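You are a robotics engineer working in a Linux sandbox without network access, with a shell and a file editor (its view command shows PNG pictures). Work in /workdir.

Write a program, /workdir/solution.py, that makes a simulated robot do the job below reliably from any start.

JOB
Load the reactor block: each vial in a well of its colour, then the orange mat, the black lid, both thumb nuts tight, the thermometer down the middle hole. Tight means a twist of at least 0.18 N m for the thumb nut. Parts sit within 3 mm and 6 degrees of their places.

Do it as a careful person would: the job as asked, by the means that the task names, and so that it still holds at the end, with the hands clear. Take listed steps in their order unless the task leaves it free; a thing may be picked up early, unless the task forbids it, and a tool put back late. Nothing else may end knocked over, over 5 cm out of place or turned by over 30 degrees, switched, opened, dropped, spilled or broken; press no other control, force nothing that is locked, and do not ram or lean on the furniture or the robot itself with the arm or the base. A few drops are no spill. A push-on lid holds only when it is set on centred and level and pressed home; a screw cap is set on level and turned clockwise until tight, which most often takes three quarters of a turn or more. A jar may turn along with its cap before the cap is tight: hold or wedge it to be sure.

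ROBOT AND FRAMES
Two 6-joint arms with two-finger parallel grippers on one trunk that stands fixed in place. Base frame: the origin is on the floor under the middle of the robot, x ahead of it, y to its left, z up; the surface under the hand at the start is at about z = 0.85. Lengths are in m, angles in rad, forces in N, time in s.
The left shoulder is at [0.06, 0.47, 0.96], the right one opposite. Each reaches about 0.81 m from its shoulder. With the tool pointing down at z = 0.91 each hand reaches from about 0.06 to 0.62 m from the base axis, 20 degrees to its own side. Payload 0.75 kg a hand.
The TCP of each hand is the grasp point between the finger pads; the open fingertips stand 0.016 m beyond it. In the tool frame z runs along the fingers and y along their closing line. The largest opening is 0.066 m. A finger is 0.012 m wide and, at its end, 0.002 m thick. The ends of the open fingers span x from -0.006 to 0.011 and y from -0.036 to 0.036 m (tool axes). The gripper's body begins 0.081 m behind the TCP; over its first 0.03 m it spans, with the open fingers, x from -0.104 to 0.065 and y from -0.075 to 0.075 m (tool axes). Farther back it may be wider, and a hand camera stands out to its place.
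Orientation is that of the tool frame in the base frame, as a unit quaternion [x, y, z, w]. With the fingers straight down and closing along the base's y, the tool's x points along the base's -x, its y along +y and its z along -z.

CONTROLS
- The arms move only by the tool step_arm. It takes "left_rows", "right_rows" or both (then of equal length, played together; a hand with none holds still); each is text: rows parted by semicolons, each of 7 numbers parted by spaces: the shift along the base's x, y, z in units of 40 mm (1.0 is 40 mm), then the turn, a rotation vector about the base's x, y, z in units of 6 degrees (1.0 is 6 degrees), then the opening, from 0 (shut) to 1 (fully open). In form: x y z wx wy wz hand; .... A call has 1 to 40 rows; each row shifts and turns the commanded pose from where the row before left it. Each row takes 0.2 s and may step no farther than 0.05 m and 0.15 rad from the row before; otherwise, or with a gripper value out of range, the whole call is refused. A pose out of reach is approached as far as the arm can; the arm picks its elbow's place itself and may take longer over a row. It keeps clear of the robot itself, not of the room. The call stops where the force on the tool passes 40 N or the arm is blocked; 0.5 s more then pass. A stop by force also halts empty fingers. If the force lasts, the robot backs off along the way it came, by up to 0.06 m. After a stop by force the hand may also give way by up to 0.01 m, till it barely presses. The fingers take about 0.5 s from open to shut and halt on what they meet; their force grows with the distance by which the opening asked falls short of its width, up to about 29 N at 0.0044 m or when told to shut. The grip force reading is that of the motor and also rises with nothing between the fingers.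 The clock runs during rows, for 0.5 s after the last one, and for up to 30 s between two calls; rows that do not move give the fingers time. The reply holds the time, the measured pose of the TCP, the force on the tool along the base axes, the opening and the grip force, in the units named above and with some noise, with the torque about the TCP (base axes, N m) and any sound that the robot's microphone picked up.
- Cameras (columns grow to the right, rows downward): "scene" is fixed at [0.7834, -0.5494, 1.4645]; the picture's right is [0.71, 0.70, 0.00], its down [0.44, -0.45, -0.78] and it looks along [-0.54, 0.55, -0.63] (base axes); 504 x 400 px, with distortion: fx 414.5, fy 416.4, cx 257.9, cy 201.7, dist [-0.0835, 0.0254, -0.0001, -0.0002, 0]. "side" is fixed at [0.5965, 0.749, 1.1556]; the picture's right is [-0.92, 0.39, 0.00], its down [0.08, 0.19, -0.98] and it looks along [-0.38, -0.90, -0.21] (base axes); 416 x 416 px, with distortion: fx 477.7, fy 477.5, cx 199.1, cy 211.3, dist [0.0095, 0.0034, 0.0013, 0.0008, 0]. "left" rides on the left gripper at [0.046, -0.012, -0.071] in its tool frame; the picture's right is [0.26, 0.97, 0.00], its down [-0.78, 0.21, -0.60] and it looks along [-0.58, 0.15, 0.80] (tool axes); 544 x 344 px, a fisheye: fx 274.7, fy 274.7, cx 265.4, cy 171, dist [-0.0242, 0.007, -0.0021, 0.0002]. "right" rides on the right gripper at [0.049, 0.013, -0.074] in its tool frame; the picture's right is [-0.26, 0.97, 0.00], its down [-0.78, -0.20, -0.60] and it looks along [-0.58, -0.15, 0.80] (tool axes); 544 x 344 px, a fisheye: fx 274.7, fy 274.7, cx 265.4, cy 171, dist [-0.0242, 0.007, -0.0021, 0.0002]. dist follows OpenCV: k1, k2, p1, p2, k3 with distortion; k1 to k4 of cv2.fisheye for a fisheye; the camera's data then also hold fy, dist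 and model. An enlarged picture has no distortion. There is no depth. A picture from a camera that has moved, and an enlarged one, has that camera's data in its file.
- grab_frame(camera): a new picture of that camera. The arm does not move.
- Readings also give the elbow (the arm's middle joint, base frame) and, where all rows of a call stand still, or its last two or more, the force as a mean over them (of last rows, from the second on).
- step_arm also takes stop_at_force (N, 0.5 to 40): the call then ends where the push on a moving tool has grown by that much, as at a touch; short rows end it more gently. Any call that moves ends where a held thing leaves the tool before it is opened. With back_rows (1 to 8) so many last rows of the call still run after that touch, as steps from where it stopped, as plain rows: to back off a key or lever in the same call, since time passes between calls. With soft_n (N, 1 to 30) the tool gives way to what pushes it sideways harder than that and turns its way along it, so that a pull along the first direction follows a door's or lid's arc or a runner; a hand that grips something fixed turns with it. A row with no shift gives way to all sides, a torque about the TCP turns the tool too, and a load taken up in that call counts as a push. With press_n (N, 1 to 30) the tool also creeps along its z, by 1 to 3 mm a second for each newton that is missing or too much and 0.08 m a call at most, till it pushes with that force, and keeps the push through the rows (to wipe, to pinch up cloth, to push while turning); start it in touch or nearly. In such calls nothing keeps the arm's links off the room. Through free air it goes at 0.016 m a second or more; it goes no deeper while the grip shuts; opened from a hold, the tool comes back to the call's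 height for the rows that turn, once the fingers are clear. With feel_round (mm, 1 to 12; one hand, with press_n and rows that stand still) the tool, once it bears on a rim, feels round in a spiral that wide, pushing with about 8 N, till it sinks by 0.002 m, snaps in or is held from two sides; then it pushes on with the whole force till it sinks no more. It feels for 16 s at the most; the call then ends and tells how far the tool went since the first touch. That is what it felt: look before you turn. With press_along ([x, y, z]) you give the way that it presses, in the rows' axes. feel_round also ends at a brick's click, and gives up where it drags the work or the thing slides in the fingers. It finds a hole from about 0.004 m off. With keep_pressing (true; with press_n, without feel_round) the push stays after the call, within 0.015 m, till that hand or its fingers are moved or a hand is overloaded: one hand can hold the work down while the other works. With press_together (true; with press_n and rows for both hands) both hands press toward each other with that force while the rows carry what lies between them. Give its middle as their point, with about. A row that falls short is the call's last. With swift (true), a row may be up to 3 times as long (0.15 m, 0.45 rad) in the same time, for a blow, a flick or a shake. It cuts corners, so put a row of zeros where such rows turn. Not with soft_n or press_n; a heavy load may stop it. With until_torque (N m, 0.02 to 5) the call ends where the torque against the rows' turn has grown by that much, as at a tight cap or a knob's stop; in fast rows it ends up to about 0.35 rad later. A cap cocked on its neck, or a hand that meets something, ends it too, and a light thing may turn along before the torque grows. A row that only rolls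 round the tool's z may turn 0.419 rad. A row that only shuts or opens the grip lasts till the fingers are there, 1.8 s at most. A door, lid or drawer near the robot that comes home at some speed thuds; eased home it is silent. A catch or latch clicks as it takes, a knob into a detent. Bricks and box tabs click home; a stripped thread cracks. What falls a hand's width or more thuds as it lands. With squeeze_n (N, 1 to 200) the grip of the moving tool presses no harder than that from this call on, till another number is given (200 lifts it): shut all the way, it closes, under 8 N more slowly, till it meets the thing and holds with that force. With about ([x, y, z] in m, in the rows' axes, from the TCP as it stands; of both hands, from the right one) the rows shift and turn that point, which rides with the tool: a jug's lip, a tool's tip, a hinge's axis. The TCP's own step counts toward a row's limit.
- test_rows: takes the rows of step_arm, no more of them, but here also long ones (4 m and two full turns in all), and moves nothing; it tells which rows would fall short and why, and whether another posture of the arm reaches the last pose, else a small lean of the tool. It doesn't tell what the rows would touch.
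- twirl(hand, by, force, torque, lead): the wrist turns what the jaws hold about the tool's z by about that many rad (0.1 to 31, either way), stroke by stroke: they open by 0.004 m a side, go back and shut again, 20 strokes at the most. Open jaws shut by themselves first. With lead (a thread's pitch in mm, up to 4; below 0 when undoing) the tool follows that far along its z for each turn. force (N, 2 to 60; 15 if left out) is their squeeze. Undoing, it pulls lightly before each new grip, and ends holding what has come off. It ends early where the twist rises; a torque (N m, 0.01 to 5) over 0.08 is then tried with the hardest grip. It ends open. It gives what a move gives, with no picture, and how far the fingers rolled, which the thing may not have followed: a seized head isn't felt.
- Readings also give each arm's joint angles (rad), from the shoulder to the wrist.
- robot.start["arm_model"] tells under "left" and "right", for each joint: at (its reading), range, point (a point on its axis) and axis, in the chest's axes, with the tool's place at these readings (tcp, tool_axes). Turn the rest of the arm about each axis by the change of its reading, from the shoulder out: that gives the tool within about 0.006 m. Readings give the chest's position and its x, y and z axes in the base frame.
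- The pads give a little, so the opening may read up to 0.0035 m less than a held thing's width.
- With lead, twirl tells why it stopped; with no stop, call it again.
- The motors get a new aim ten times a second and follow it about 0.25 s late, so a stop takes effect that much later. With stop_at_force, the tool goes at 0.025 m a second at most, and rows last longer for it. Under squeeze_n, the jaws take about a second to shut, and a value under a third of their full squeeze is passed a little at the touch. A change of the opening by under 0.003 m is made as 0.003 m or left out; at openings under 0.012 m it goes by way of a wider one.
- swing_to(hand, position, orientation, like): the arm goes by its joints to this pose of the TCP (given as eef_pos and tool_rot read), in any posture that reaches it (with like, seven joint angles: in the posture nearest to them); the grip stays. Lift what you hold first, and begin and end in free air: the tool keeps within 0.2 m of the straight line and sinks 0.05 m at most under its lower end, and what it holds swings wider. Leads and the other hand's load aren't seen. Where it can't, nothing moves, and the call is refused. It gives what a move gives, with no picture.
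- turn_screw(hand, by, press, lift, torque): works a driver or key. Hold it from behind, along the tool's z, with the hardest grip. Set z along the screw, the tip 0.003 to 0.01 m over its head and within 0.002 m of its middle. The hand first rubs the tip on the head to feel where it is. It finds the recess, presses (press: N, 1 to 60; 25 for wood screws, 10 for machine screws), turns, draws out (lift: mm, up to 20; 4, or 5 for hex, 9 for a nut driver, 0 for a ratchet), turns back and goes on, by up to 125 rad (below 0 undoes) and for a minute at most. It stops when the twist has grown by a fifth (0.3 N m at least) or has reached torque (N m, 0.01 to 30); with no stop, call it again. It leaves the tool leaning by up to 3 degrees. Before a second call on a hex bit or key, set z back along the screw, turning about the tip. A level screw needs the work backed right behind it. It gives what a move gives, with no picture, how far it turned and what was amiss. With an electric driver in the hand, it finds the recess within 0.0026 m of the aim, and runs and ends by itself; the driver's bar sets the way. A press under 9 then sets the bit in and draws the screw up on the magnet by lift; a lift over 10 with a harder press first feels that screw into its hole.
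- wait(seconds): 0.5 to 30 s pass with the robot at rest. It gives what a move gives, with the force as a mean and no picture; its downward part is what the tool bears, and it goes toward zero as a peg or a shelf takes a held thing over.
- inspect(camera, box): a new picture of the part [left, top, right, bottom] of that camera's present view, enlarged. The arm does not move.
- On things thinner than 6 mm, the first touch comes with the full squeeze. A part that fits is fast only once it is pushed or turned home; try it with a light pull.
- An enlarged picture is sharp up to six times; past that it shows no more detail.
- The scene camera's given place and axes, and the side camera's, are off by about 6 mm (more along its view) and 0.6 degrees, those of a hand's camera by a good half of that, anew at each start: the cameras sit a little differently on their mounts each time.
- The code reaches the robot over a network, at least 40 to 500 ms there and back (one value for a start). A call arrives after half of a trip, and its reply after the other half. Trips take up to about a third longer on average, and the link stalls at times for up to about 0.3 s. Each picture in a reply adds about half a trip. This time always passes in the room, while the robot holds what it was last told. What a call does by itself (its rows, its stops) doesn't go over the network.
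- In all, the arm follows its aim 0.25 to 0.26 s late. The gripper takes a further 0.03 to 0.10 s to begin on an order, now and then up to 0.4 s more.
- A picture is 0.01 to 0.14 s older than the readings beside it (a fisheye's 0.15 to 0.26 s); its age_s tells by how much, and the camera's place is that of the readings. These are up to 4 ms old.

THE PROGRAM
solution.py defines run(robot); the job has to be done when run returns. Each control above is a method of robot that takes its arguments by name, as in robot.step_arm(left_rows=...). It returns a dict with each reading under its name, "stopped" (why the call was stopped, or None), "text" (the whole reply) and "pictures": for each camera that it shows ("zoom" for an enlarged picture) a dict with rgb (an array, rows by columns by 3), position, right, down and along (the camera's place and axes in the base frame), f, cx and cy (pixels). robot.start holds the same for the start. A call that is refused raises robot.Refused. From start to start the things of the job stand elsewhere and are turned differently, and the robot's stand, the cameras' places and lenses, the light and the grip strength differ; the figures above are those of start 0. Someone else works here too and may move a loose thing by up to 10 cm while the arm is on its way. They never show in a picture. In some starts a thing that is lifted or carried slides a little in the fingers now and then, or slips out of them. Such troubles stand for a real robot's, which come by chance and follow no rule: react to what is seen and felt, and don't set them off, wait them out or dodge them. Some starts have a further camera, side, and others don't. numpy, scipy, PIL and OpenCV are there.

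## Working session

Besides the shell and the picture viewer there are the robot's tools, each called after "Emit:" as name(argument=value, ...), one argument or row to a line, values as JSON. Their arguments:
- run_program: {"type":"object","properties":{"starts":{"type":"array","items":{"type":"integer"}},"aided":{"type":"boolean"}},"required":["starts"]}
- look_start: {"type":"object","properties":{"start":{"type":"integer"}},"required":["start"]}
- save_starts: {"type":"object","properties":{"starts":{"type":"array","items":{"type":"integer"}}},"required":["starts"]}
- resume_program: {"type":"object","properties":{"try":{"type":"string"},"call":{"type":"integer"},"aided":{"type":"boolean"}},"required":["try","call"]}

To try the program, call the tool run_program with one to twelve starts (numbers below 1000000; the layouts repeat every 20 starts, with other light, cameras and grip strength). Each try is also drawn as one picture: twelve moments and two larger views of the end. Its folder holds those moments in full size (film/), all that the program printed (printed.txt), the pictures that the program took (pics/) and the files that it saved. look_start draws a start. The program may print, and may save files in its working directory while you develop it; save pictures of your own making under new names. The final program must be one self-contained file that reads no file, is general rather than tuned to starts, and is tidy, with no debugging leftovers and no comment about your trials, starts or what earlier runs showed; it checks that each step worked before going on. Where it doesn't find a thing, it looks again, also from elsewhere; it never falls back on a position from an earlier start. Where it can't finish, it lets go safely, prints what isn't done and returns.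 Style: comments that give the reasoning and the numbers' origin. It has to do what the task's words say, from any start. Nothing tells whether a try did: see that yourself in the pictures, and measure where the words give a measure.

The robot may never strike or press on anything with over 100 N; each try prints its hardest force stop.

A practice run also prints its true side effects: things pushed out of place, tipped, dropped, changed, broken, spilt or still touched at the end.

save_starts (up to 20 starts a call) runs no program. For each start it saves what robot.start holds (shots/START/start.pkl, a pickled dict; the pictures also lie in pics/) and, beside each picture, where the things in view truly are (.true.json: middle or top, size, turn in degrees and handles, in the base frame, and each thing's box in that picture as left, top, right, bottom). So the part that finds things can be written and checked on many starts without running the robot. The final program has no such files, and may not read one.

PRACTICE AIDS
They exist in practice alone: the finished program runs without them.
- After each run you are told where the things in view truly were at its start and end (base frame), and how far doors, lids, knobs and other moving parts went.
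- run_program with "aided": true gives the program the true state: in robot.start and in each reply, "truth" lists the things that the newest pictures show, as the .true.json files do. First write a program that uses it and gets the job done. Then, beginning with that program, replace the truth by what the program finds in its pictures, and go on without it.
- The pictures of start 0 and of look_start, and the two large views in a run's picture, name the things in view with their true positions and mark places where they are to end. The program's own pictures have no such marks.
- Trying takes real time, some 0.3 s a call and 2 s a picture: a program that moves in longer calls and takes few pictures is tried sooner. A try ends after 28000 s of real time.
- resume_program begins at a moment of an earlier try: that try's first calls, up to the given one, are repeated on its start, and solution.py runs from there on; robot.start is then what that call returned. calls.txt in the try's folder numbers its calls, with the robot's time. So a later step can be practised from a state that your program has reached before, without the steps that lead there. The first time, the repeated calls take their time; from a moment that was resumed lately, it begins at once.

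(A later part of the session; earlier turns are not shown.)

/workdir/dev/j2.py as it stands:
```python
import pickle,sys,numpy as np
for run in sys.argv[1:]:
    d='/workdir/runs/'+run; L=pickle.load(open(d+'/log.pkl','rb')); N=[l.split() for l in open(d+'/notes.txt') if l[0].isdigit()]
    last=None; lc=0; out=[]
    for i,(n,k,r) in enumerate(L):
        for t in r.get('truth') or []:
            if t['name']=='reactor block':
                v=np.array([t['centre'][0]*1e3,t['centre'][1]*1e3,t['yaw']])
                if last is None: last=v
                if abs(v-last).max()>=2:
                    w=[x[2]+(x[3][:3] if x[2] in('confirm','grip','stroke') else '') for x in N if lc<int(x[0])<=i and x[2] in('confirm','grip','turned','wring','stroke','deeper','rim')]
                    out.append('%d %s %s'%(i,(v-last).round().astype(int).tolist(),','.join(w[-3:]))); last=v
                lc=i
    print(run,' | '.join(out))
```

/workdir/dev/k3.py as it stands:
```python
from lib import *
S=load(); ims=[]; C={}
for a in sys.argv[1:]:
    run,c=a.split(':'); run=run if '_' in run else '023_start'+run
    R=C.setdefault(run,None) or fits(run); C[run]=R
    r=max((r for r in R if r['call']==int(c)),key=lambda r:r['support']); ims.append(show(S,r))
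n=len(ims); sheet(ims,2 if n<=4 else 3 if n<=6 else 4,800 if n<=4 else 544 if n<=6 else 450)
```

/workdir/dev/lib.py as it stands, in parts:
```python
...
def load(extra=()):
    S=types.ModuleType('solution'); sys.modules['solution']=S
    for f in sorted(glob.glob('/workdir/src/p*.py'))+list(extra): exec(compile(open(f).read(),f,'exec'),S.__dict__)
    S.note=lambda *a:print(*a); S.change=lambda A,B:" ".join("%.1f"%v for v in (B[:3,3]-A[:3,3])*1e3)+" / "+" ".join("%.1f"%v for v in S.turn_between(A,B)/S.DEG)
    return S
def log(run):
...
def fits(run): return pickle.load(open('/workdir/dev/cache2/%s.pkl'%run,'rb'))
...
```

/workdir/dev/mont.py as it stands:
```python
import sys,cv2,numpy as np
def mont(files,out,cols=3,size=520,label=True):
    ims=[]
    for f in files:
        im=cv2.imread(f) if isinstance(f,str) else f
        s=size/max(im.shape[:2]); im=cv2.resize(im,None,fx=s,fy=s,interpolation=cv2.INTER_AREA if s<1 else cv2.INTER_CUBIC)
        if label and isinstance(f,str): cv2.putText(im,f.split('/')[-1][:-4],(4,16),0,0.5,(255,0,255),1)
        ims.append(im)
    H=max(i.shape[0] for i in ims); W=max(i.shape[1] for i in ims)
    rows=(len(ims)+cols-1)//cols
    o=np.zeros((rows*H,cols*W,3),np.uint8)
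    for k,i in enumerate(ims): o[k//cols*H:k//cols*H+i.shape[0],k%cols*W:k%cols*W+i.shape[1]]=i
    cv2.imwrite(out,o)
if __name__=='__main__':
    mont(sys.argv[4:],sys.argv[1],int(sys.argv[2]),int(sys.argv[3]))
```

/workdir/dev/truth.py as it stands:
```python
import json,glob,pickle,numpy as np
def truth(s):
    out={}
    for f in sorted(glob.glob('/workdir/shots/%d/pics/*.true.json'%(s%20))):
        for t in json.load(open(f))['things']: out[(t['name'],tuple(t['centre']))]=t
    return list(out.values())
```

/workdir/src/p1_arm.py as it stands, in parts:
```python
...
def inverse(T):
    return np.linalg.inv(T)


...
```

View /workdir/v/a.png

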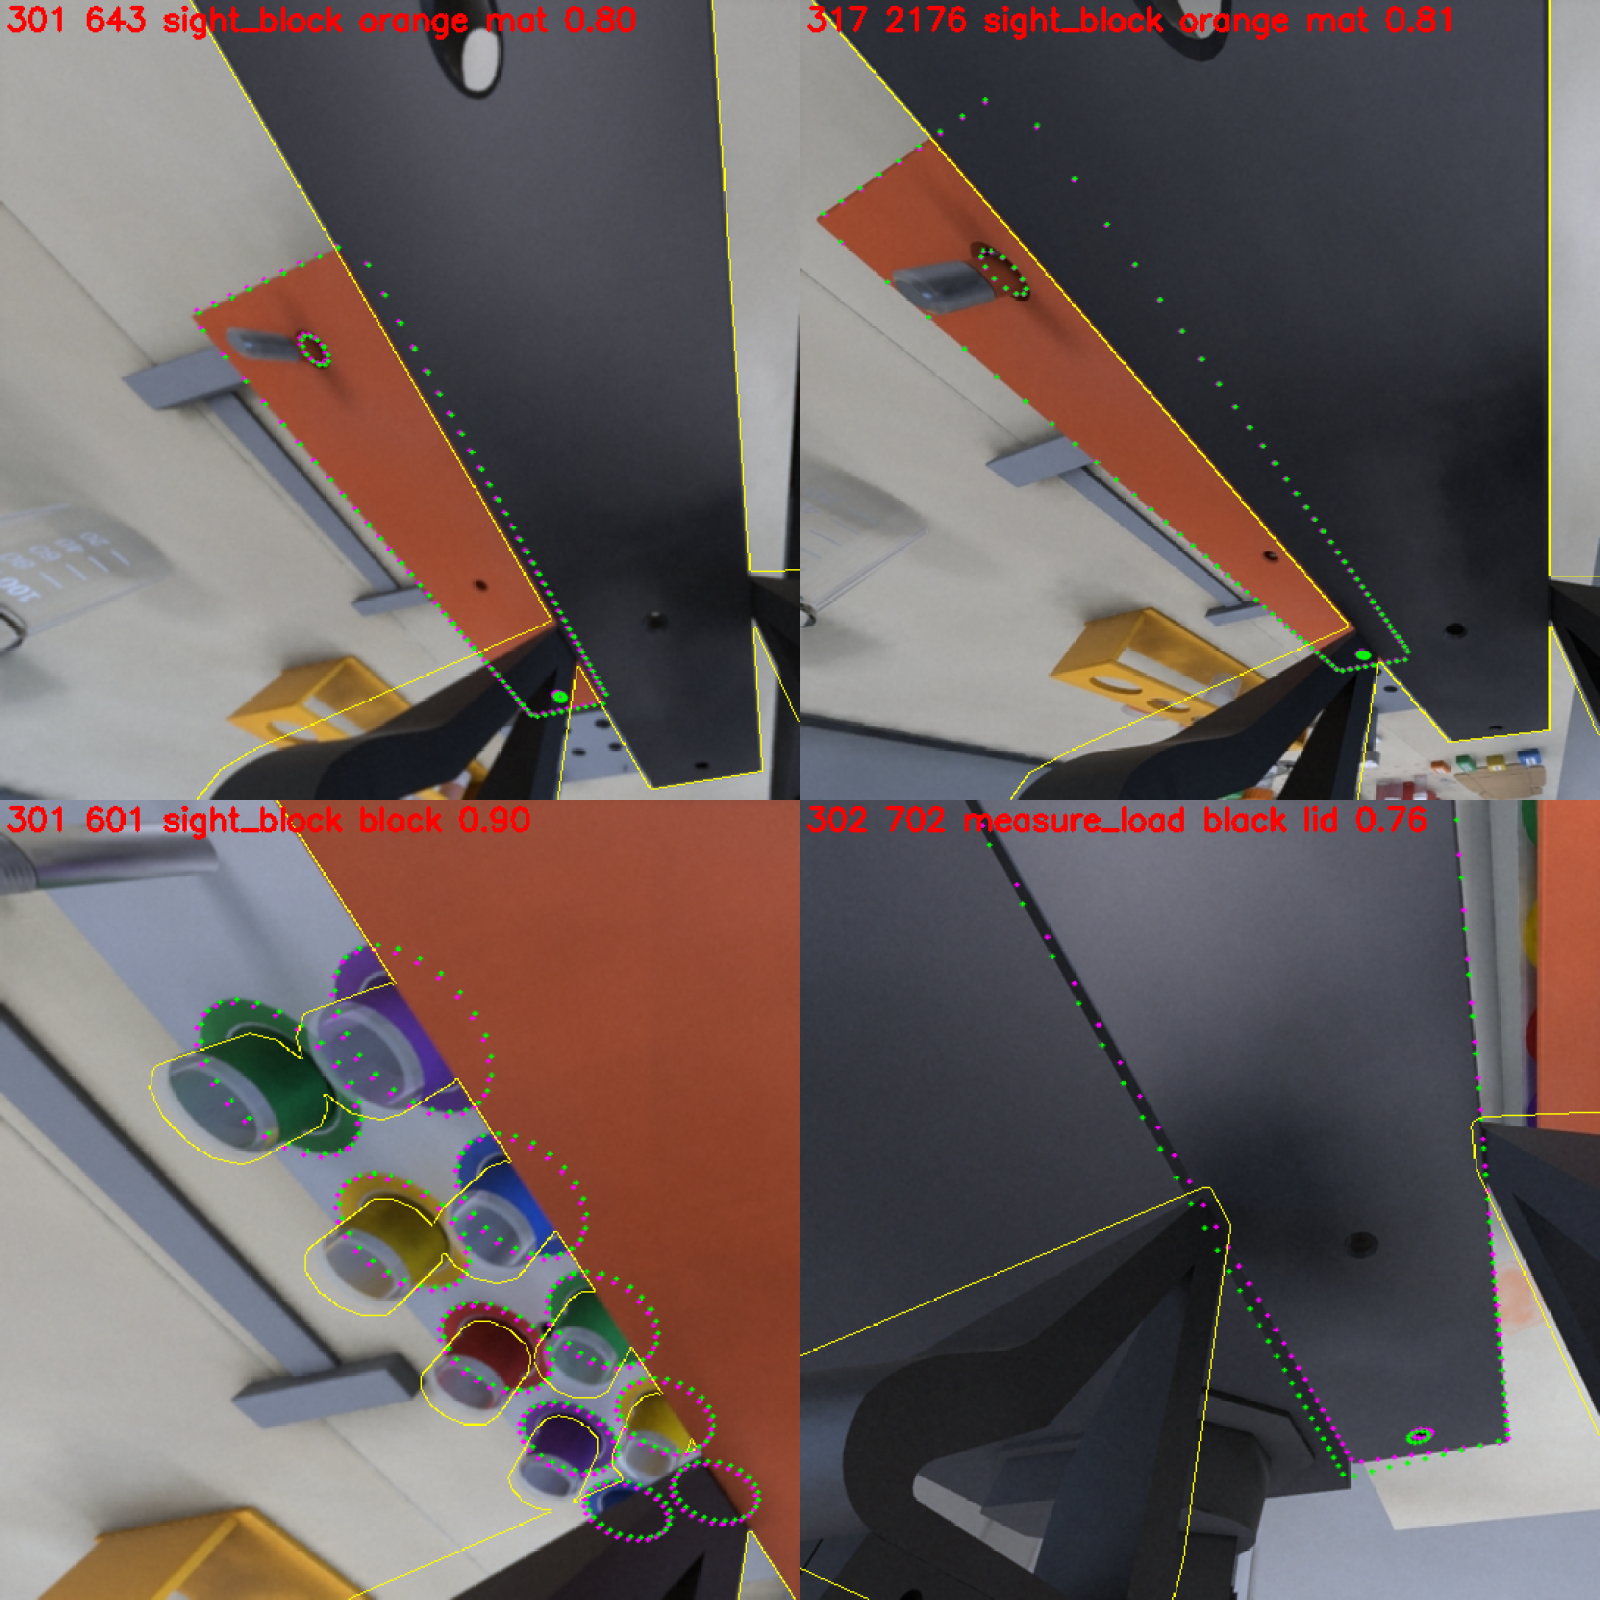

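```bash
cd /workdir; cat > dev/k4.py <<'E'
from lib import *
S=load()
for run,c in (('301',643),('317',2176),('302',702)):
    r=[r for r in fits('023_start'+run) if r['call']==c][0]
    M=S.inverse(r['tool'])@r['camera']; print(r['side'],r['f'],r['middle'],r['shape'],'cam in tool',(M[:3,3]*1e3).round(1),M[:3,:3].T.round(2).tolist(),'held',(r['held'][:3,3]*1e3).round(1))
    L=log('023_start'+run); print(L[c][1])
E
python3 dev/k4.py; python3 - <<'E'
import json
for n in('left','right'):
    j=json.load(open('/workdir/start0/pics/000_%s.json'%n)); print(j)
E
```

```text
right 208.3 [446.5 446.5] (544, 544) cam in tool [ 49.5  12.5 -73.3] [[-0.25, 0.97, -0.0], [-0.78, -0.2, -0.6], [-0.58, -0.15, 0.8]] held [ 2.4 -0.2 19.1]
{'camera': 'right', 'box': [0, 0, 249, 249]}
right 209.4 [448.9 448.9] (544, 544) cam in tool [ 51.   14.2 -74. ] [[-0.25, 0.97, -0.0], [-0.77, -0.2, -0.6], [-0.59, -0.15, 0.8]] held [ 4.7  0.1 18.7]
{'camera': 'right', 'box': [0, 0, 247, 247]}
right 330.6 [373.  315.5] (544, 544) cam in tool [ 49.7  13.1 -78. ] [[-0.25, 0.97, -0.01], [-0.77, -0.21, -0.6], [-0.58, -0.15, 0.8]] held [-12.6   0.   22.8]
{'camera': 'right', 'box': [67, 0, 374, 306]}
{'position': [0.2342, 0.0571, 1.1428], 'right': [-0.2526, 0.9675, 0.0129], 'down': [0.7805, 0.1959, 0.5937], 'along': [0.5719, 0.16, -0.8045], 'f': 274.7, 'cx': 265.4, 'cy': 171.0, 'fy': 274.7, 'dist': [-0.0242, 0.007, -0.0021, 0.0002], 'model': 'fisheye', 'age_s': 0.179}
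{'position': [0.2958, -0.225, 1.1474], 'right': [0.2531, 0.9674, -0.0149], 'down': [0.783, -0.1958, 0.5905], 'along': [0.5683, -0.1611, -0.807], 'f': 274.7, 'cx': 265.4, 'cy': 171.0, 'fy': 274.7, 'dist': [-0.0242, 0.007, -0.0021, 0.0002], 'model': 'fisheye', 'age_s': 0.218}
```

```bash
cd /workdir; for s in 301 302 304 305 307 309 312 313 316 317 319; do echo == $s; awk '/CHECKPOINT down/{f=1} /CHECKPOINT tight/{exit} f' runs/023_start$s/notes.txt | awk '$3=="stroke"{printf "\n %s %s lean %d:",$4,$5,$6} $3=="gauge"{printf " g%s z%s",$4,$12} $3=="wring"{ if($4=="None") printf " free(%s)",$11; else {for(i=4;i<=NF;i++) if($i=="/") printf " stop(%s)",$(i+3)} } $3=="push"{printf " %s@%d",$4,$NF} $3=="TROUBLE"{printf " TROUBLE"}'; echo; done
```

```text
== 301

 right 22 lean 0: g0.68 z919.8 free(-179.5)
 left 22 lean 0: g0.4 z919.0 TROUBLE
 right 23 lean 0: g0.83 z918.5 stop(-103.2) 0.22@-103 0.35@-105
 left 22 lean 0: g0.78 z919.5 stop(-21.5) 0.24@-21 0.3@-23 0.34@-25
== 302

 right 22 lean 0: g0.79 z919.8 free(-179.8)
 right 22 lean 0: g0.73 z919.4 free(-179.9)
 right 22 lean 0: g0.73 z919.5 free(179.7)
 right 22 lean 0: g0.76 z919.8 free(179.5)
 right 22 lean 0: g0.73 z919.6 free(-178.9)
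 right 22 lean 0: g0.76 z918.6 stop(-17.2) 0.22@-17 0.3@-18 0.39@-21
 right 22 lean 0: g0.71 z918.6 stop(-62.9) 0.15@-62 0.31@-63 0.42@-65
 right 22 lean 0: g0.77 z918.9 stop(-22.9) 0.07@-22 0.38@-23
== 304

 right 22 lean 0: g0.76 z919.7 free(-179.9)
 right 22 lean 0: g0.71 z919.4 free(-179.8)
 right 22 lean 0: g0.76 z919.0 free(-179.6)
 right 22 lean 0: g0.77 z919.2 stop(-177.8) 0.17@-177 0.23@-179 0.24@177 0.28@175 0.25@172 0.27@170 0.3@168 0.31@165 0.3@163 0.33@160
 right 22 lean 0: g0.73 z919.0 stop(-15.2) 0.13@-14 0.3@-16 0.33@-18
== 305

 right 23 lean 0: g0.74 z919.6 free(-179.8)
 right 22 lean 0: g0.76 z919.4 free(179.8)
 right 23 lean 0: g0.62 z919.8 free(-179.9)
 right 23 lean 0: g0.74 z919.6 free(-179.4)
 right 22 lean 0: g0.73 z918.9 free(-179.7)
 right 23 lean 0: g0.69 z919.1 free(180.0)
 right 22 lean 0: g0.69 z918.8 stop(-30.0) 0.23@-30 0.33@-32
 right 23 lean 0: g0.76 z919.1 stop(-130.5) 0.2@-130 0.24@-132 0.3@-135 0.3@-137 0.37@-139
 right 22 lean 0: g0.69 z918.2 stop(-16.7) 0.23@-16 0.46@-17
== 307

 right 23 lean 0: g0.74 z920.3 free(-179.6)
 right 23 lean 0: g0.7 z919.8 free(-179.6)
 right 23 lean 0: g0.77 z920.5 free(-179.7)
 right 23 lean 0: g0.81 z920.0 free(-179.3)
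 right 23 lean 0: g0.73 z919.6 free(-179.5)
 right 23 lean 0: g0.79 z919.0 stop(-154.6) 0.21@-154 0.31@-156 0.41@-158
 right 23 lean 0: g0.76 z919.9 stop(-47.9) 0.18@-47 0.31@-49 0.33@-51 0.36@-54
 right 23 lean 0: g0.87 z918.6 stop(-6.1) -0.1@-5 -0.08@-8 -0.04@-10 0.04@-12 0.1@-14 0.29@-16 0.41@-17
== 309

 right 23 lean 0: g0.77 z920.1 free(-179.8)
 right 22 lean 0: g0.76 z920.3 free(-179.8)
 right 23 lean 0: g0.71 z919.6 free(-179.4)
 right 22 lean 0: g0.75 z919.6 free(179.8)
 right 23 lean 0: g0.73 z918.9 free(-179.8)
 right 22 lean 0: g0.76 z919.5 free(-179.9)
 right 23 lean 0: g0.77 z918.5 stop(-86.7) 0.14@-86 0.3@-88 0.31@-90 0.33@-93 0.31@-95 0.37@-98
 right 22 lean 0: g0.84 z919.0 free(-179.1)
 right 23 lean 0: g0.76 z918.3 stop(-7.6) 0.28@-7 0.57@-8
 right 22 lean 0: g0.74 z919.1 stop(-26.7) 0.21@-26 0.24@-28 0.23@-31 0.25@-33 0.28@-36 0.33@-38 0.3@-41 0.27@-43 0.32@-45 0.32@-48 0.35@-50
 right 23 lean 0: g0.77 z918.4 stop(-8.4) 0.33@-8
== 312

 right 22 lean 0: g0.63 z918.8 free(-179.9)
 right 23 lean 0: g0.76 z919.7 free(180.0)
 right 22 lean 0: g0.62 z918.2 free(-179.7)
 right 23 lean 0: g0.75 z919.3 free(-179.3)
 right 22 lean 0: g0.68 z918.2 stop(-20.4) 0.12@-20 0.3@-21 0.31@-24 0.33@-26 0.34@-29
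 right 23 lean 0: g0.82 z918.9 stop(-6.0) 0.21@-5 0.31@-8 0.38@-10
== 313

 right 22 lean 0: g0.77 z919.2 free(-179.7)
 left 22 lean 0: g0.89 z919.1 free(-179.3)
 right 22 lean 0: g0.7 z918.5 free(-179.4)
 left 22 lean 0: g0.84 z918.6 stop(-5.6) 0.12@-5 0.27@-7 0.33@-8
 right 22 lean 0: g0.7 z918.9 free(-179.1)
 left 22 lean 0: g0.86 z918.9 stop(-10.7) 0.3@-10 0.45@-12
 right 22 lean 0: g0.67 z918.6 stop(-76.7) 0.26@-77 0.29@-79 0.26@-81 0.33@-84 0.22@-86 0.29@-89 0.23@-91 0.31@-94 0.3@-96 0.31@-98 0.3@-101 0.31@-103 0.31@-106 0.35@-109
 left 22 lean 0: g0.87 z919.0 stop(-11.5) 0.33@-11
== 316

 right 22 lean 0: g0.75 z920.2 free(-179.8)
 right 22 lean 0: g0.76 z920.2 free(-179.7)
 right 22 lean 0: g0.7 z919.8 free(179.6)
 right 22 lean 0: g0.8 z920.2 free(-179.8)
 right 22 lean 0: g0.67 z919.5 free(-179.3)
 right 22 lean 0: g0.76 z919.3 stop(-164.8) 0.06@-164 0.31@-165 0.31@-168 0.33@-170 0.28@-173 0.29@-175 0.41@-178
 right 22 lean 0: g0.8 z919.3 stop(-1.6) 0.22@-1 0.56@-2
== 317

 right 22 lean 0: g0.72 z919.7 free(-179.7)
 left 22 lean 0: g0.71 z919.7 free(-179.3)
 right 22 lean 0: g0.59 z919.1 free(180.0)
 left 16 lean 10: g0.89 z919.9 stop(-57.4) 0.15@-57 0.3@-58 0.31@-61 0.32@-63 0.37@-66
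 right 22 lean 0: g0.65 z918.4 stop(-93.2) 0.2@-93 0.31@-95 0.35@-97
 left 16 lean 10: g0.86 z920.0 stop(-22.6) 0.07@-22 0.36@-22
== 319

 right 22 lean 0: g0.76 z919.6 free(-180.0)
 right 22 lean 0: g0.8 z920.4 free(179.8)
 right 22 lean 0: g0.84 z919.1 free(-179.5)
 right 22 lean 0: g0.79 z919.9 free(-179.7)
 right 22 lean 0: g0.81 z918.9 stop(-82.6) 0.14@-82 0.3@-84 0.35@-86
 right 22 lean 0: g0.79 z919.3 stop(-152.6) 0.2@-152 0.2@-154 0.26@-157 0.26@-159 0.19@-162 0.23@-164 0.24@-167 0.28@-169 0.27@-171 0.28@-174 0.29@-176 0.27@-179 0.28@177 0.27@175 0.35@173
 right 22 lean 0: g0.81 z919.0 stop(-0.5) 0.42@0
```

```bash
cd /workdir; cat runs/023_start318/printed.txt; awk '/CHECKPOINT p12/{f=1} f' runs/023_start318/notes.txt | grep -v "  aim\|nudge" | cut -c1-150 | sed 's/\[(0.*//' | head -150; python3 dev/j2.py 023_start318
```

```text
Looking again: the fingers met something beside the thumb nut.
Looking again: the thumb nut isn't on its stud.
Looking again: the thumb nut isn't on its stud.
Gave up: the thumb nut isn't on its stud. Not done: tightening them, the thermometer.
779 1481 CHECKPOINT p12
786 1500 close thumb nut 0.89 1 [0.366 0.016 0.861]
786 1500 route thumb nut right to goal cost 4.8 0.3 0.5 lean [10, 10]
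793 1521 check thumb nut 0.78 -1.3 -0.3 -1.8 / -0.2 -0.9 -0.0
798 1532 grip thumb nut 0.0257 26.6 -0.7 -1.4 -0.3 / -0.4 -0.2 0.2
802 1537 load thumb nut 0.68 0.3 1.1 -1.4 / -0.1 0.4 -0.0 pad [-1.3 -0.6  7.2] 0.62 0.68 0.6 0.65
807 1546 load thumb nut 0.81 -0.2 0.2 -0.3 / -0.6 -2.1 -0.1 pad [-1.3 -0.4  6.9]
810 1549 mark 1.0 0.2 -0.7 0.0 / -0.0 0.0 0.0
819 1569 rim 0 -0.6 -0.7 -0.3 -0.6 / -0.4 0.6 0.0
821 1573 deeper 1.9
827 1581 gauge 0.74 0.2 -0.4 0.5 / 0.0 0.1 0.0 924.2 
827 1581 CHECKPOINT p13
827 1581 stroke right 22 0.0
832 1589 gauge 0.82 0.3 -0.2 -0.2 / -0.1 0.2 0.0 924.0 
838 1601 grip thumb nut 0.0257 27.0 -0.1 0.3 -0.1 / -0.2 0.2 -0.2
839 1607 turned 21 [-0.18  0.19  0.06] [7.1 5.2 2.6] -0.8 1.3 -1.1 / -0.0 0.0 0.4
843 1615 gauge 0.75 -1.0 -0.1 -1.1 / -0.0 0.1 0.0 923.0 
848 1625 grip thumb nut 0.0245 26.8 0.2 0.5 -0.6 / -0.1 -0.5 -0.0
849 1631 turned 21 [ 0.31  0.05 -0.03] [-5.5 -2.7  0.4] -1.0 0.9 -1.1 / -0.2 -0.3 -0.1
854 1640 gauge 0.75 -1.3 -0.1 -0.8 / -0.0 0.3 0.0 922.1 
858 1648 grip thumb nut 0.0242 27.3 -1.7 -0.6 1.1 / -0.4 0.2 0.2
859 1654 turned 21 [0.14 0.09 0.01] [-0.4 -1.3  2.7] -1.9 -1.7 0.2 / -0.6 0.4 0.1
864 1663 gauge 0.76 -1.1 -0.9 -0.8 / -0.0 0.3 -0.0 921.3 
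867 1668 grip thumb nut 0.024 26.8 -0.4 0.5 -1.5 / 0.1 -0.1 -0.1
868 1674 turned 21 [0.14 0.22 0.06] [ 2.5  1.2 -0.5] -2.4 0.6 -2.2 / -0.2 0.2 0.4
872 1683 gauge 0.79 -2.0 0.3 -1.1 / -0.0 0.3 0.0 920.2 
877 1692 grip thumb nut 0.0242 27.0 -0.4 -0.0 -1.0 / -0.4 -0.2 0.1
878 1696 turned 9 [0.14 0.29 0.03] [ 5.8  3.7 -0.3] -0.4 -0.2 -1.4 / -0.3 -0.4 0.1
882 1702 gauge 0.81 -0.0 -0.3 -0.2 / -0.0 0.3 -0.0 920.0 
893 1730 close thumb nut 0.97 1 [0.566 0.011 0.86 ]
893 1730 route thumb nut left to goal cost 16.2 4.3 7.8 lean [40, 40]
897 1741 check thumb nut 0.6 0.2 -0.1 0.1 / 0.2 0.4 -0.0
901 1749 grip thumb nut 0.0252 26.9 -1.1 0.5 -1.3 / 0.4 0.1 -0.1
904 1752 load thumb nut 0.93 -1.3 -0.4 0.5 / -0.4 -0.2 0.4 pad [-1.   1.9  7.2]
914 1767 load thumb nut 0.91 0.1 -0.0 0.1 / 0.1 0.1 -0.1 pad [-1.   1.9  7.3]
918 1771 mark 0.92 1.2 -1.1 -0.2 / -0.0 0.0 0.0
929 1796 rim 0 -0.8 -0.3 0.2 -0.8 / 0.4 0.6 0.2
931 1799 deeper 1.6
935 1804 gauge 0.52 0.1 -0.1 -0.0 / 0.1 0.3 0.0 924.3 
935 1804 CHECKPOINT p14
935 1804 stroke right 9 40.000000000000014
941 1821 gauge 0.58 -1.6 0.1 0.4 / -0.1 -0.3 -0.0 924.7 
946 1831 grip thumb nut 0.0257 26.8 0.1 -0.2 -1.2 / -0.7 -0.4 -0.1
947 1834 turned 8 [ 0.24 -0.34  0.12] [-14.3 -22.2  -1.5] -3.0 1.0 -1.1 / -0.6 0.5 0.7
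952 1842 gauge 0.58 -1.7 0.7 -0.1 / 0.0 -0.3 -0.0 924.6 
956 1850 grip thumb nut 0.0257 27.1 -0.2 -0.3 1.1 / -0.3 -0.1 -0.1
957 1853 turned 8 [-0.15  0.14 -0.18] [-0.7  1.7  1.5] -3.8 -0.3 1.3 / -0.6 0.6 0.5
961 1858 gauge 0.68 -4.2 -0.2 -0.4 / -0.1 -0.1 -0.0 924.2 
964 1864 grip thumb nut 0.0242 26.8 -0.5 0.5 1.1 / 0.1 -0.3 0.0
965 1867 turned 8 [ 0.31 -0.18  0.14] [-3.5 -6.1 -0.7] -1.7 0.8 1.0 / -0.3 0.6 0.6
970 1874 gauge 0.58 -3.1 0.9 -0.2 / -0.3 -0.1 -0.0 924.0 
974 1882 grip thumb nut 0.0259 27.2 0.3 -0.1 -1.7 / -0.8 -0.8 0.3
975 1885 turned 8 [0.47 0.   0.15] [ -9.  -15.3  -1.2] -1.4 1.0 -1.5 / -0.6 0.6 0.7
979 1891 gauge 0.64 -1.2 1.3 -0.3 / -0.2 -0.1 0.0 923.7 
983 1899 grip thumb nut 0.0257 27.0 -0.2 -0.7 -1.8 / -0.3 0.1 -0.3
984 1902 turned 8 [ 0.36 -0.16  0.16] [ -9.  -13.6   0. ] -3.0 0.6 -1.8 / -0.2 0.8 0.6
989 1910 gauge 0.71 -1.7 1.2 -0.6 / 0.2 -0.2 0.0 923.0 
993 1918 grip thumb nut 0.0259 27.1 -0.1 -0.0 0.9 / -0.5 -0.6 0.2
994 1921 turned 8 [ 0.16 -0.24  0.14] [ -7.7 -13.8   0. ] -0.9 -0.8 1.4 / -0.4 0.2 0.8
998 1927 gauge 0.71 -1.9 0.2 -0.1 / -0.1 -0.1 0.0 922.9 
1002 1934 grip thumb nut 0.0259 26.9 -0.4 1.2 -4.7 / -0.5 0.4 0.2
1003 1937 turned 8 [-0.24 -0.01 -0.23] [2.7 5.3 2.2] -1.1 -1.9 -5.0 / -1.0 1.3 -0.1
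1008 1944 gauge 0.86 -6.3 -0.1 -0.5 / -0.0 -0.1 -0.0 922.4 
1012 1952 grip thumb nut 0.0259 27.1 -0.1 -0.3 -0.9 / -0.3 -0.6 -0.1
1013 1955 turned 8 [-0.16  0.12 -0.23] [ 5.1 11.7  4.9] 0.9 -0.8 -0.4 / -1.1 0.3 0.9
1017 1961 gauge 0.66 -2.8 0.7 -0.6 / 0.2 -0.1 -0.0 921.7 
1021 1969 grip thumb nut 0.0259 27.4 -0.7 -0.5 -3.4 / -0.9 -0.1 -0.1
1022 1972 turned 8 [ 0.08  0.25 -0.22] [10.4 19.5  3.2] -1.8 -0.1 -3.5 / -0.9 0.7 0.5
1028 1980 gauge 0.66 -1.2 1.3 -0.1 / 0.0 -0.1 -0.0 921.6 
1032 1988 grip thumb nut 0.0259 27.0 0.1 -0.5 -0.3 / -0.4 0.0 -0.1
1033 1991 turned 8 [-0.09  0.17 -0.18] [ 7.7 15.9  5.5] -0.6 -2.0 0.2 / -0.6 0.7 0.2
1039 1999 gauge 0.76 -3.2 -1.0 -0.3 / 0.0 -0.1 -0.0 921.3 
1042 2005 grip thumb nut 0.0259 27.2 -0.1 0.5 1.0 / -0.1 -0.1 -0.0
1043 2008 turned 8 [ 0.36 -0.23  0.24] [ -8.9 -17.2  -0.7] -0.1 -2.6 0.6 / -0.3 0.7 -0.0
1047 2014 gauge 0.61 -4.4 -0.5 -0.0 / -0.0 -0.2 0.0 921.3 
1052 2023 grip thumb nut 0.0259 26.9 -0.3 -0.8 2.6 / -0.2 -0.1 -0.3
1053 2026 turned 8 [ 0.25 -0.29  0.16] [-11.5 -22.1  -0.9] -4.0 -2.0 2.7 / -0.1 1.2 0.4
1059 2034 gauge 0.66 -4.9 -0.8 -0.4 / 0.0 -0.1 -0.0 920.9 
1064 2044 grip thumb nut 0.0247 26.8 -0.6 0.6 1.1 / 0.4 -0.1 0.2
1065 2047 turned 8 [ 0.2  -0.35  0.11] [-13.1 -20.9  -0.5] -0.7 -2.1 1.2 / -0.4 0.9 -0.1
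1071 2055 gauge 0.67 -4.1 -0.2 -0.4 / 0.1 -0.2 -0.0 920.5 
1075 2063 grip thumb nut 0.0259 26.4 -0.0 0.1 -2.3 / -0.7 -0.7 0.2
1076 2066 turned 8 [ 0.24 -0.27  0.15] [ -8.6 -18.9  -2.5] -0.5 -1.2 -1.8 / -0.6 0.6 0.4
1081 2073 gauge 0.61 -2.3 0.7 -0.4 / 0.1 -0.2 0.0 920.1 
1085 2081 grip thumb nut 0.0259 27.2 -0.7 -0.1 0.4 / 0.1 -0.3 0.4
1086 2084 turned 7 [ 0.37 -0.21  0.19] [ -5.8 -10.4  -0.4] -2.0 -1.6 0.1 / -0.0 0.9 0.3
1090 2089 gauge 0.83 -1.8 -0.8 -0.2 / -0.0 -0.1 -0.0 919.9 
1091 2092 CHECKPOINT down
1091 2092 stroke right 8 20.00000000000001
1096 2100 gauge 0.77 -0.1 -1.6 0.6 / 0.5 0.1 -0.0 920.6 
1100 2107 TROUBLE the fingers met something beside the thumb nut
1186 2245 find block 0.08 -1.1 -0.0 0.2 / 0.1 0.0 -5.4
1186 2245 find block 0.82 -27.3 3.5 0.1 / -0.2 0.3 -168.5
1186 2245 thermometer 0.85 1.0 -0.1 1.0 / 0.3 -0.8 0.0
1186 2245 CHECKPOINT down
1186 2245 stroke right 12 10.000000000000012
1194 2264 gauge 0.14 2.9 1.5 1.0 / -0.1 0.5 -0.0 921.8 
1194 2264 TROUBLE the thumb nut isn't on its stud
1284 2405 find block 0.83 0.3 -0.2 -0.0 / -0.1 0.4 0.1
1284 2405 thermometer 0.8 1.6 0.3 1.0 / 0.4 -1.2 -0.0
1284 2405 CHECKPOINT down
1284 2405 stroke right 11 10.000000000000012
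1290 2422 gauge 0.14 2.8 1.5 -1.3 / -0.3 0.3 0.0 920.0 
1290 2422 TROUBLE the thumb nut isn't on its stud
1375 2557 find block 0.83 -0.3 0.0 0.3 / -0.0 0.4 0.1
1375 2557 thermometer 0.85 1.5 -0.4 1.2 / -0.1 -1.3 0.0
1375 2557 CHECKPOINT down
1375 2557 stroke right 11 10.000000000000012
1384 2577 gauge 0.17 3.3 0.2 -0.2 / 0.2 0.3 -0.0 921.8 
1384 2577 TROUBLE the thumb nut isn't on its stud
023_start318 758 [-2, -1, 0]  | 859 [-2, -1, -1] turned | 947 [-2, 0, 0] turned | 957 [-2, 0, 1] turned | 965 [-2, 1, 1] turned | 984 [-2, 2, 1] turned | 1003 [-4, 0, 2] turned | 1014 [-2, 0, 1]  | 1023 [-1, 2, 0]  | 1043 [-3, -1, 3] turned | 1053 [-3, 0, 1] turned | 1066 [-2, -1, 1]  | 1086 [-2, 1, 2] turned
```

```bash
cd /workdir; awk '/CHECKPOINT p10/,/CHECKPOINT p11/' runs/023_start313/notes.txt | cut -c1-130 | head -70; for s in 301 302 313 317 319; do echo == $s;  awk '/CHECKPOINT tight/{f=1} f' runs/023_start$s/notes.txt | grep -v "nudge" | awk '/  aim/{l=$0;next}{if(l)print l;l="";print}' | cut -c1-130 | head -22; done
```

```text
566 1190 CHECKPOINT p10
566 1190 route orange mat right to goal cost 6.2 1.6 0.6 lean [0, 0]
573 1208 check orange mat 0.99 -0.7 -0.8 -0.0 / 0.0 -0.1 0.2
574 1211   aim 0 [[1.3, -1.0], [1.3, -0.9]] 14.2 q3 0.98
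575 1213   aim 1 [[-1.4, 1.6], [-1.3, 1.4]] 14.1 q3 0.98
576 1215   aim 2 [[-0.5, 1.2], [-0.4, 1.2]] 14.5 q3 0.98
577 1217   aim 3 [[1.0, 0.4], [1.0, 0.4]] 14.8 q3 0.98
579 1221   nudge 2.4 0.8
580 1223 grip orange mat 0.0576 19.7 -0.1 0.2 0.6 / 0.4 -0.2 0.0
583 1227 load orange mat 0.93 -1.2 -0.1 0.1 / -0.7 0.3 -0.0 pad [ 1.5 -0.1  0.7]
587 1234 load orange mat 0.92 0.0 0.0 0.3 / 0.1 -0.2 0.0 pad [ 1.5 -0.   1. ]
590 1237 block 1.0 -1.1 -0.9 -0.2 / -0.0 -0.0 0.2
593 1244   aim 0 [[-0.0, -0.2], [0.1, -0.2]] 3.7 q3 0.99
595 1248   nudge 5.5 4.6
596 1250 rim 0 4.6 -0.0 -0.1 4.2 / -0.4 0.1 -0.2
601 1258 load orange mat 0.87 -0.4 -0.1 -0.5 / -0.1 0.7 -0.1 pad [ 1.9 -0.1  0.4]
604 1261 block 1.0 0.3 0.3 0.1 / -0.0 -0.0 -0.0
607 1268   aim 0 [[-0.4, -0.4], [-0.2, -0.4]] 4.3 q3 0.98
608 1270   aim 1 [[0.0, -1.1], [0.2, -1.1]] 6.2 q3 0.97
609 1272   aim 2 [[-0.5, 0.3], [-0.8, 0.3]] 6.3 q3 0.97
610 1275   aim 3 [[-0.1, -0.1], [-0.4, -0.1]] 7.6 q3 0.97
612 1279   nudge 6.0 5.5
613 1280 rim 1 5.5 -0.6 -0.4 5.5 / -0.2 0.5 -0.0
619 1289 load orange mat 0.91 3.1 -0.1 -0.5 / 0.4 0.1 0.2 pad [-1.2 -0.2 -0.1]
621 1291 block 1.0 -0.3 -0.0 0.1 / -0.0 -0.0 0.0
624 1298   aim 0 [[-1.2, 2.2], [-1.3, 2.2]] 6.3 q3 1.0
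625 1300   aim 1 [[1.1, -0.0], [1.0, -0.0]] 6.6 q3 1.0
626 1302   aim 2 [[-1.9, -0.5], [-1.2, -0.5]] 7.2 q3 1.0
627 1305   aim 3 [[0.5, -1.1], [-0.3, -1.1]] 7.7 q3 1.0
628 1307   aim 4 [[-0.4, 0.2], [0.3, 0.2]] 7.6 q3 1.0
630 1311   nudge 6.2 1.8
631 1313   nudge 1.8 -0.6
631 1313 rim 2 -0.6 -0.8 0.6 -0.6 / -0.2 0.8 0.1
632 1315   slide 15 1.3 -0.6 0.9 1.2 / 0.3 -0.0 -0.0
634 1319   nudge 7.0 6.7
635 1320   slide 7 6.7 -0.3 0.8 6.5 / 0.4 -0.4 -0.2
640 1329 load orange mat 0.94 -2.1 0.1 0.6 / -0.4 9.8 -0.1 pad [ 0.9 -0.1  0.4]
643 1332 block 1.0 0.3 -0.1 -0.1 / -0.0 -0.0 0.0
647 1342   aim 0 [[-0.2, -1.0], [-0.5, -1.0]] 4.3 q3 0.7
648 1344   aim 1 [[-0.9, 0.8], [-0.6, 0.8]] 6.1 q3 0.7
649 1346   aim 2 [[0.1, 0.6], [0.5, 0.6]] 6.6 q3 0.69
650 1348   aim 3 [[0.9, 1.0], [0.8, 1.0]] 6.9 q3 0.69
651 1351   aim 4 [[-0.8, -0.6], [-0.7, -0.6]] 2.5 q3 0.71
652 1353   aim 5 [[-0.6, -0.7], [-0.3, -0.7]] 6.1 q3 0.69
653 1355   aim 6 [[0.7, -0.4], [0.8, -0.4]] 6.0 q3 0.7
654 1357   aim 7 [[0.4, 0.2], [-0.1, 0.2]] 8.8 q3 0.68
655 1360 rim 3 -2.6 -0.8 -0.9 -2.6 / -1.0 0.8 -0.1
656 1362   slide 14 0.5 0.3 -0.3 0.5 / -0.1 0.0 -0.0
658 1365   nudge 5.9 -4.0
658 1365   slide 7 -4.0 -0.2 -0.8 -4.0 / -0.3 0.3 -0.0
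659 1367   slide 0 0.0 0.1 -0.6 0.0 / -0.2 -0.2 -0.1
663 1373 confirm orange mat 0.91 0.1 -0.1 -0.9 / 0.1 0.1 -0.1
663 1373 CHECKPOINT p11
== 301
1248 2139 CHECKPOINT tight
1248 2139 route thermometer left to goal cost 9.9 1.5 4.3 lean [30, 30]
1252 2148 check thermometer 0.92 0.5 -1.7 0.9 / -0.8 -0.5 -0.0
1256 2156   aim 3 [[-0.2, 0.3], [-0.2, 0.3]] 17.2 q3 1.69
1258 2159 grip thermometer 0.0256 21.3 0.9 -1.3 -0.9 / -0.4 -0.4 0.1
1262 2163 load thermometer 0.82 -1.1 0.5 1.0 / 0.4 -0.4 -0.2 pad [-0.2 -0.6 60.4]
1268 2171 load thermometer 0.84 0.0 -0.6 0.2 / 0.5 0.1 -0.3 pad [-0.4 -0.4 60.6]
1270 2172 mark 0.0 0.0 0.0 0.0 / 0.0 0.0 0.0
1270 2172 TROUBLE the block isn't where it was
1309 2229 find block 0.97 -0.9 -0.0 0.3 / 0.0 0.5 0.3
1309 2229 CHECKPOINT tight
1314 2243 load thermometer 0.73 1.1 0.1 -1.0 / -0.1 1.0 0.1 pad [-0.2 -0.8 60.3]
1317 2245 mark 0.0 0.0 0.0 0.0 / 0.0 0.0 0.0
1317 2245 TROUBLE the block isn't where it was
1356 2302 find block 0.94 -0.1 -0.1 -0.2 / -0.1 0.3 0.0
1356 2302 CHECKPOINT tight
1362 2316 load thermometer 0.84 0.5 0.1 -0.6 / -0.1 0.4 0.1 pad [-0.1 -1.1 60.1]
1370 2322 mark 0.0 0.0 0.0 0.0 / 0.0 0.0 0.0
1370 2322 TROUBLE the block isn't where it was
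1411 2380 find block 0.97 0.2 0.2 0.1 / 0.1 0.3 -0.0
1411 2380 CHECKPOINT tight
1417 2395 load thermometer 0.8 -0.0 0.3 -0.0 / -0.3 -0.1 0.2 pad [-0.1 -1.2 60.1]
== 302
1108 1962 CHECKPOINT tight
1108 1962 route thermometer left to goal cost 50.0 2.6 43.5 lean [40, 40]
1114 1978 check thermometer 0.86 -1.7 -1.1 3.2 / -1.1 0.6 -0.0
1116 1983   aim 1 [[-0.5, 0.2], [-0.5, -0.0]] 16.6 q3 1.78
1118 1986 grip thermometer 0.0254 32.8 0.3 0.2 -0.5 / -0.2 -0.2 0.5
1121 1990 load thermometer 0.84 0.0 0.2 1.4 / -0.4 0.6 -0.4 pad [-0.   0.3 61.6]
1127 2010 load thermometer 0.82 -0.1 0.3 0.2 / -0.2 0.0 -0.2 pad [-0.   0.4 61.8]
1129 2011 mark 0.0 0.0 0.0 0.0 / 0.0 0.0 0.0
1129 2011 TROUBLE the block isn't where it was
1168 2076 find block 0.93 -4.1 -2.6 -0.7 / 0.1 0.3 2.1
1168 2076 CHECKPOINT tight
1174 2091 load thermometer 0.89 0.2 -0.0 0.1 / 0.0 0.2 0.0 pad [ 0.   0.3 61.8]
1177 2093 mark 0.0 0.0 0.0 0.0 / 0.0 0.0 0.0
1177 2093 TROUBLE the block isn't where it was
1219 2156 find block 0.94 -0.0 -0.1 0.0 / 0.0 0.3 -0.0
1219 2156 CHECKPOINT tight
1226 2171 load thermometer 1.0 2.6 0.2 2.9 / -0.1 3.0 -0.1 pad [-0.1  0.9 62.5]
1229 2173 mark 0.0 0.0 0.0 0.0 / 0.0 0.0 0.0
1229 2173 TROUBLE the block isn't where it was
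1272 2237 find block 0.96 0.2 0.2 -0.3 / -0.0 0.2 0.0
1272 2237 CHECKPOINT tight
1277 2251 load thermometer 0.87 0.0 -0.0 0.2 / 0.0 0.4 0.0 pad [-0.1  0.6 62.7]
== 313
1102 2349 CHECKPOINT tight
1102 2349 route thermometer left to goal cost 9.9 1.6 4.3 lean [30, 30]
1105 2357 check thermometer 1.0 -0.8 0.3 -0.4 / 0.3 1.6 0.0
1106 2361   aim 0 [[-0.5, 0.9], [-0.5, 0.7]] 15.5 q3 1.65
1108 2365 grip thermometer 0.0252 32.7 0.2 -1.1 1.4 / -0.3 -0.1 -0.3
1112 2370 load thermometer 0.65 -2.8 2.0 1.3 / -1.4 -2.7 0.8 pad [-0.1 -1.1 62.2] 0.63 0.4 0.36 0.27
1117 2379 load thermometer 0.64 1.4 -1.8 -1.4 / 1.3 1.1 -0.7 pad [ 0.3 -1.8 61.7] 0.52 0.39 0.41 0.25
1120 2383 mark 0.54 -9.7 -2.0 0.1 / -0.0 -0.0 -0.0
1127 2399   aim 6 [[0.9, -0.1]] 7.7 q3 0.93
1128 2401 rim 0 0.8 -0.4 0.1 0.8 / 0.4 0.5 0.0
1129 2403   slide 39 -0.5 0.5 -0.5 -0.5 / -0.1 -0.1 0.2
1130 2405   slide 29 0.7 0.2 -0.2 0.7 / 0.1 -0.1 0.1
1131 2408   slide 20 0.1 0.6 0.6 0.1 / 0.0 -0.1 0.2
1132 2410   slide 10 0.3 0.5 -0.8 0.3 / -0.1 0.1 0.1
1133 2412   slide 0 -0.9 0.5 -0.4 -0.9 / -0.2 -0.1 -0.1
1139 2422 confirm thermometer 0.9 0.6 -0.5 -1.1 / 0.1 -0.1 0.0
1139 2422 CHECKPOINT p15
== 317
2704 4414 CHECKPOINT tight
2704 4414 route thermometer left to goal cost 9.1 1.5 3.6 lean [30, 30]
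2708 4420 check thermometer 0.92 -1.4 -0.9 3.1 / -1.0 0.9 -0.0
2710 4424   aim 1 [[-0.6, 0.8], [-0.6, 0.9]] 15.9 q3 1.55
2712 4428 grip thermometer 0.0254 33.0 0.3 -0.5 -0.7 / -0.1 0.1 -0.0
2716 4432 load thermometer 0.93 -0.2 0.4 0.5 / -0.5 -0.2 -0.3 pad [ 0.  -0.4 60.8]
2724 4454 load thermometer 0.8 -0.1 0.6 0.5 / -0.4 0.1 -0.3 pad [ 0.1 -0.3 61.3]
2728 4457 mark 0.0 -4.7 -0.2 -0.6 / 0.0 0.0 0.0
2728 4457 TROUBLE the block isn't where it was
2772 4518 find block 0.15 -1.4 -2.0 -3.4 / 0.0 0.1 -3.9
2772 4518 find block 0.9 -12.5 -2.2 0.4 / -0.1 0.8 0.5
2772 4518 CHECKPOINT tight
2778 4535 load thermometer 0.78 0.5 0.1 1.3 / -0.1 0.9 -0.0 pad [ 0.  -0.1 62.2]
2780 4536 mark 0.82 -0.4 0.2 0.2 / -0.0 0.0 0.0
2782 4540   aim 1 [[-0.4, 0.2]] 8.2 q3 1.04
2783 4542 rim 0 -0.1 0.9 -0.7 -0.1 / 0.5 0.2 0.1
2784 4544   slide 38 -1.8 0.3 -0.5 -1.9 / 0.0 -0.1 -0.1
2786 4547   slide 29 0.2 0.6 -0.1 0.3 / 0.2 0.1 -0.2
2787 4549   slide 19 0.9 0.1 0.3 0.8 / -0.1 -0.0 0.3
2788 4551   slide 10 -0.1 -0.3 0.4 -0.2 / -0.1 -0.1 0.4
2789 4553   slide 0 -1.8 -0.3 0.7 -1.8 / -0.0 0.1 -0.2
2795 4561 confirm thermometer 0.95 -0.0 0.3 -2.1 / -0.2 -0.6 0.0
== 319
1215 2241 CHECKPOINT tight
1215 2241 route thermometer left to goal cost 16.4 2.6 9.8 lean [40, 40]
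1221 2257 check thermometer 0.92 -0.2 -0.8 0.8 / -0.7 -0.5 -0.0
1223 2262   aim 1 [[-0.2, -0.0], [-0.2, -0.0]] 16.0 q3 1.68
1225 2265 grip thermometer 0.0254 33.3 0.9 -0.5 0.5 / -0.1 -0.2 0.2
1228 2268 load thermometer 0.84 -0.3 -0.2 -0.1 / 0.9 0.7 -0.7 pad [-0.3  0.  61.2]
1240 2283 load thermometer 0.91 0.1 -0.4 -0.1 / 0.3 0.1 -0.2 pad [-0.3  0.  61.3]
1242 2284 mark 0.52 -6.9 0.2 0.2 / -0.0 -0.0 0.0
1244 2288   aim 1 [[-0.0, -0.2]] 6.4 q3 0.78
1245 2290 rim 0 -1.5 -1.7 1.5 -1.5 / 0.6 1.1 0.5
1246 2292   slide 37 -2.0 -0.5 0.9 -1.9 / 0.4 0.1 0.0
1247 2294   slide 28 1.1 -1.0 -0.2 1.1 / 0.1 -0.1 -0.5
1248 2296   slide 19 0.7 -0.3 0.8 0.7 / 0.0 -0.0 0.2
1249 2297   slide 9 1.1 0.3 0.2 1.1 / -0.4 0.1 0.1
1250 2299   slide 0 1.3 0.2 -0.2 1.3 / -0.1 -0.1 0.2
1256 2307 confirm thermometer 0.97 0.1 -0.2 -0.3 / -0.2 -0.0 0.0
1256 2307 CHECKPOINT p15
```

```bash
cd /workdir; python3 dev/k3.py 313:587 313:619 307:1171 318:740
```

```text
(no output)
```

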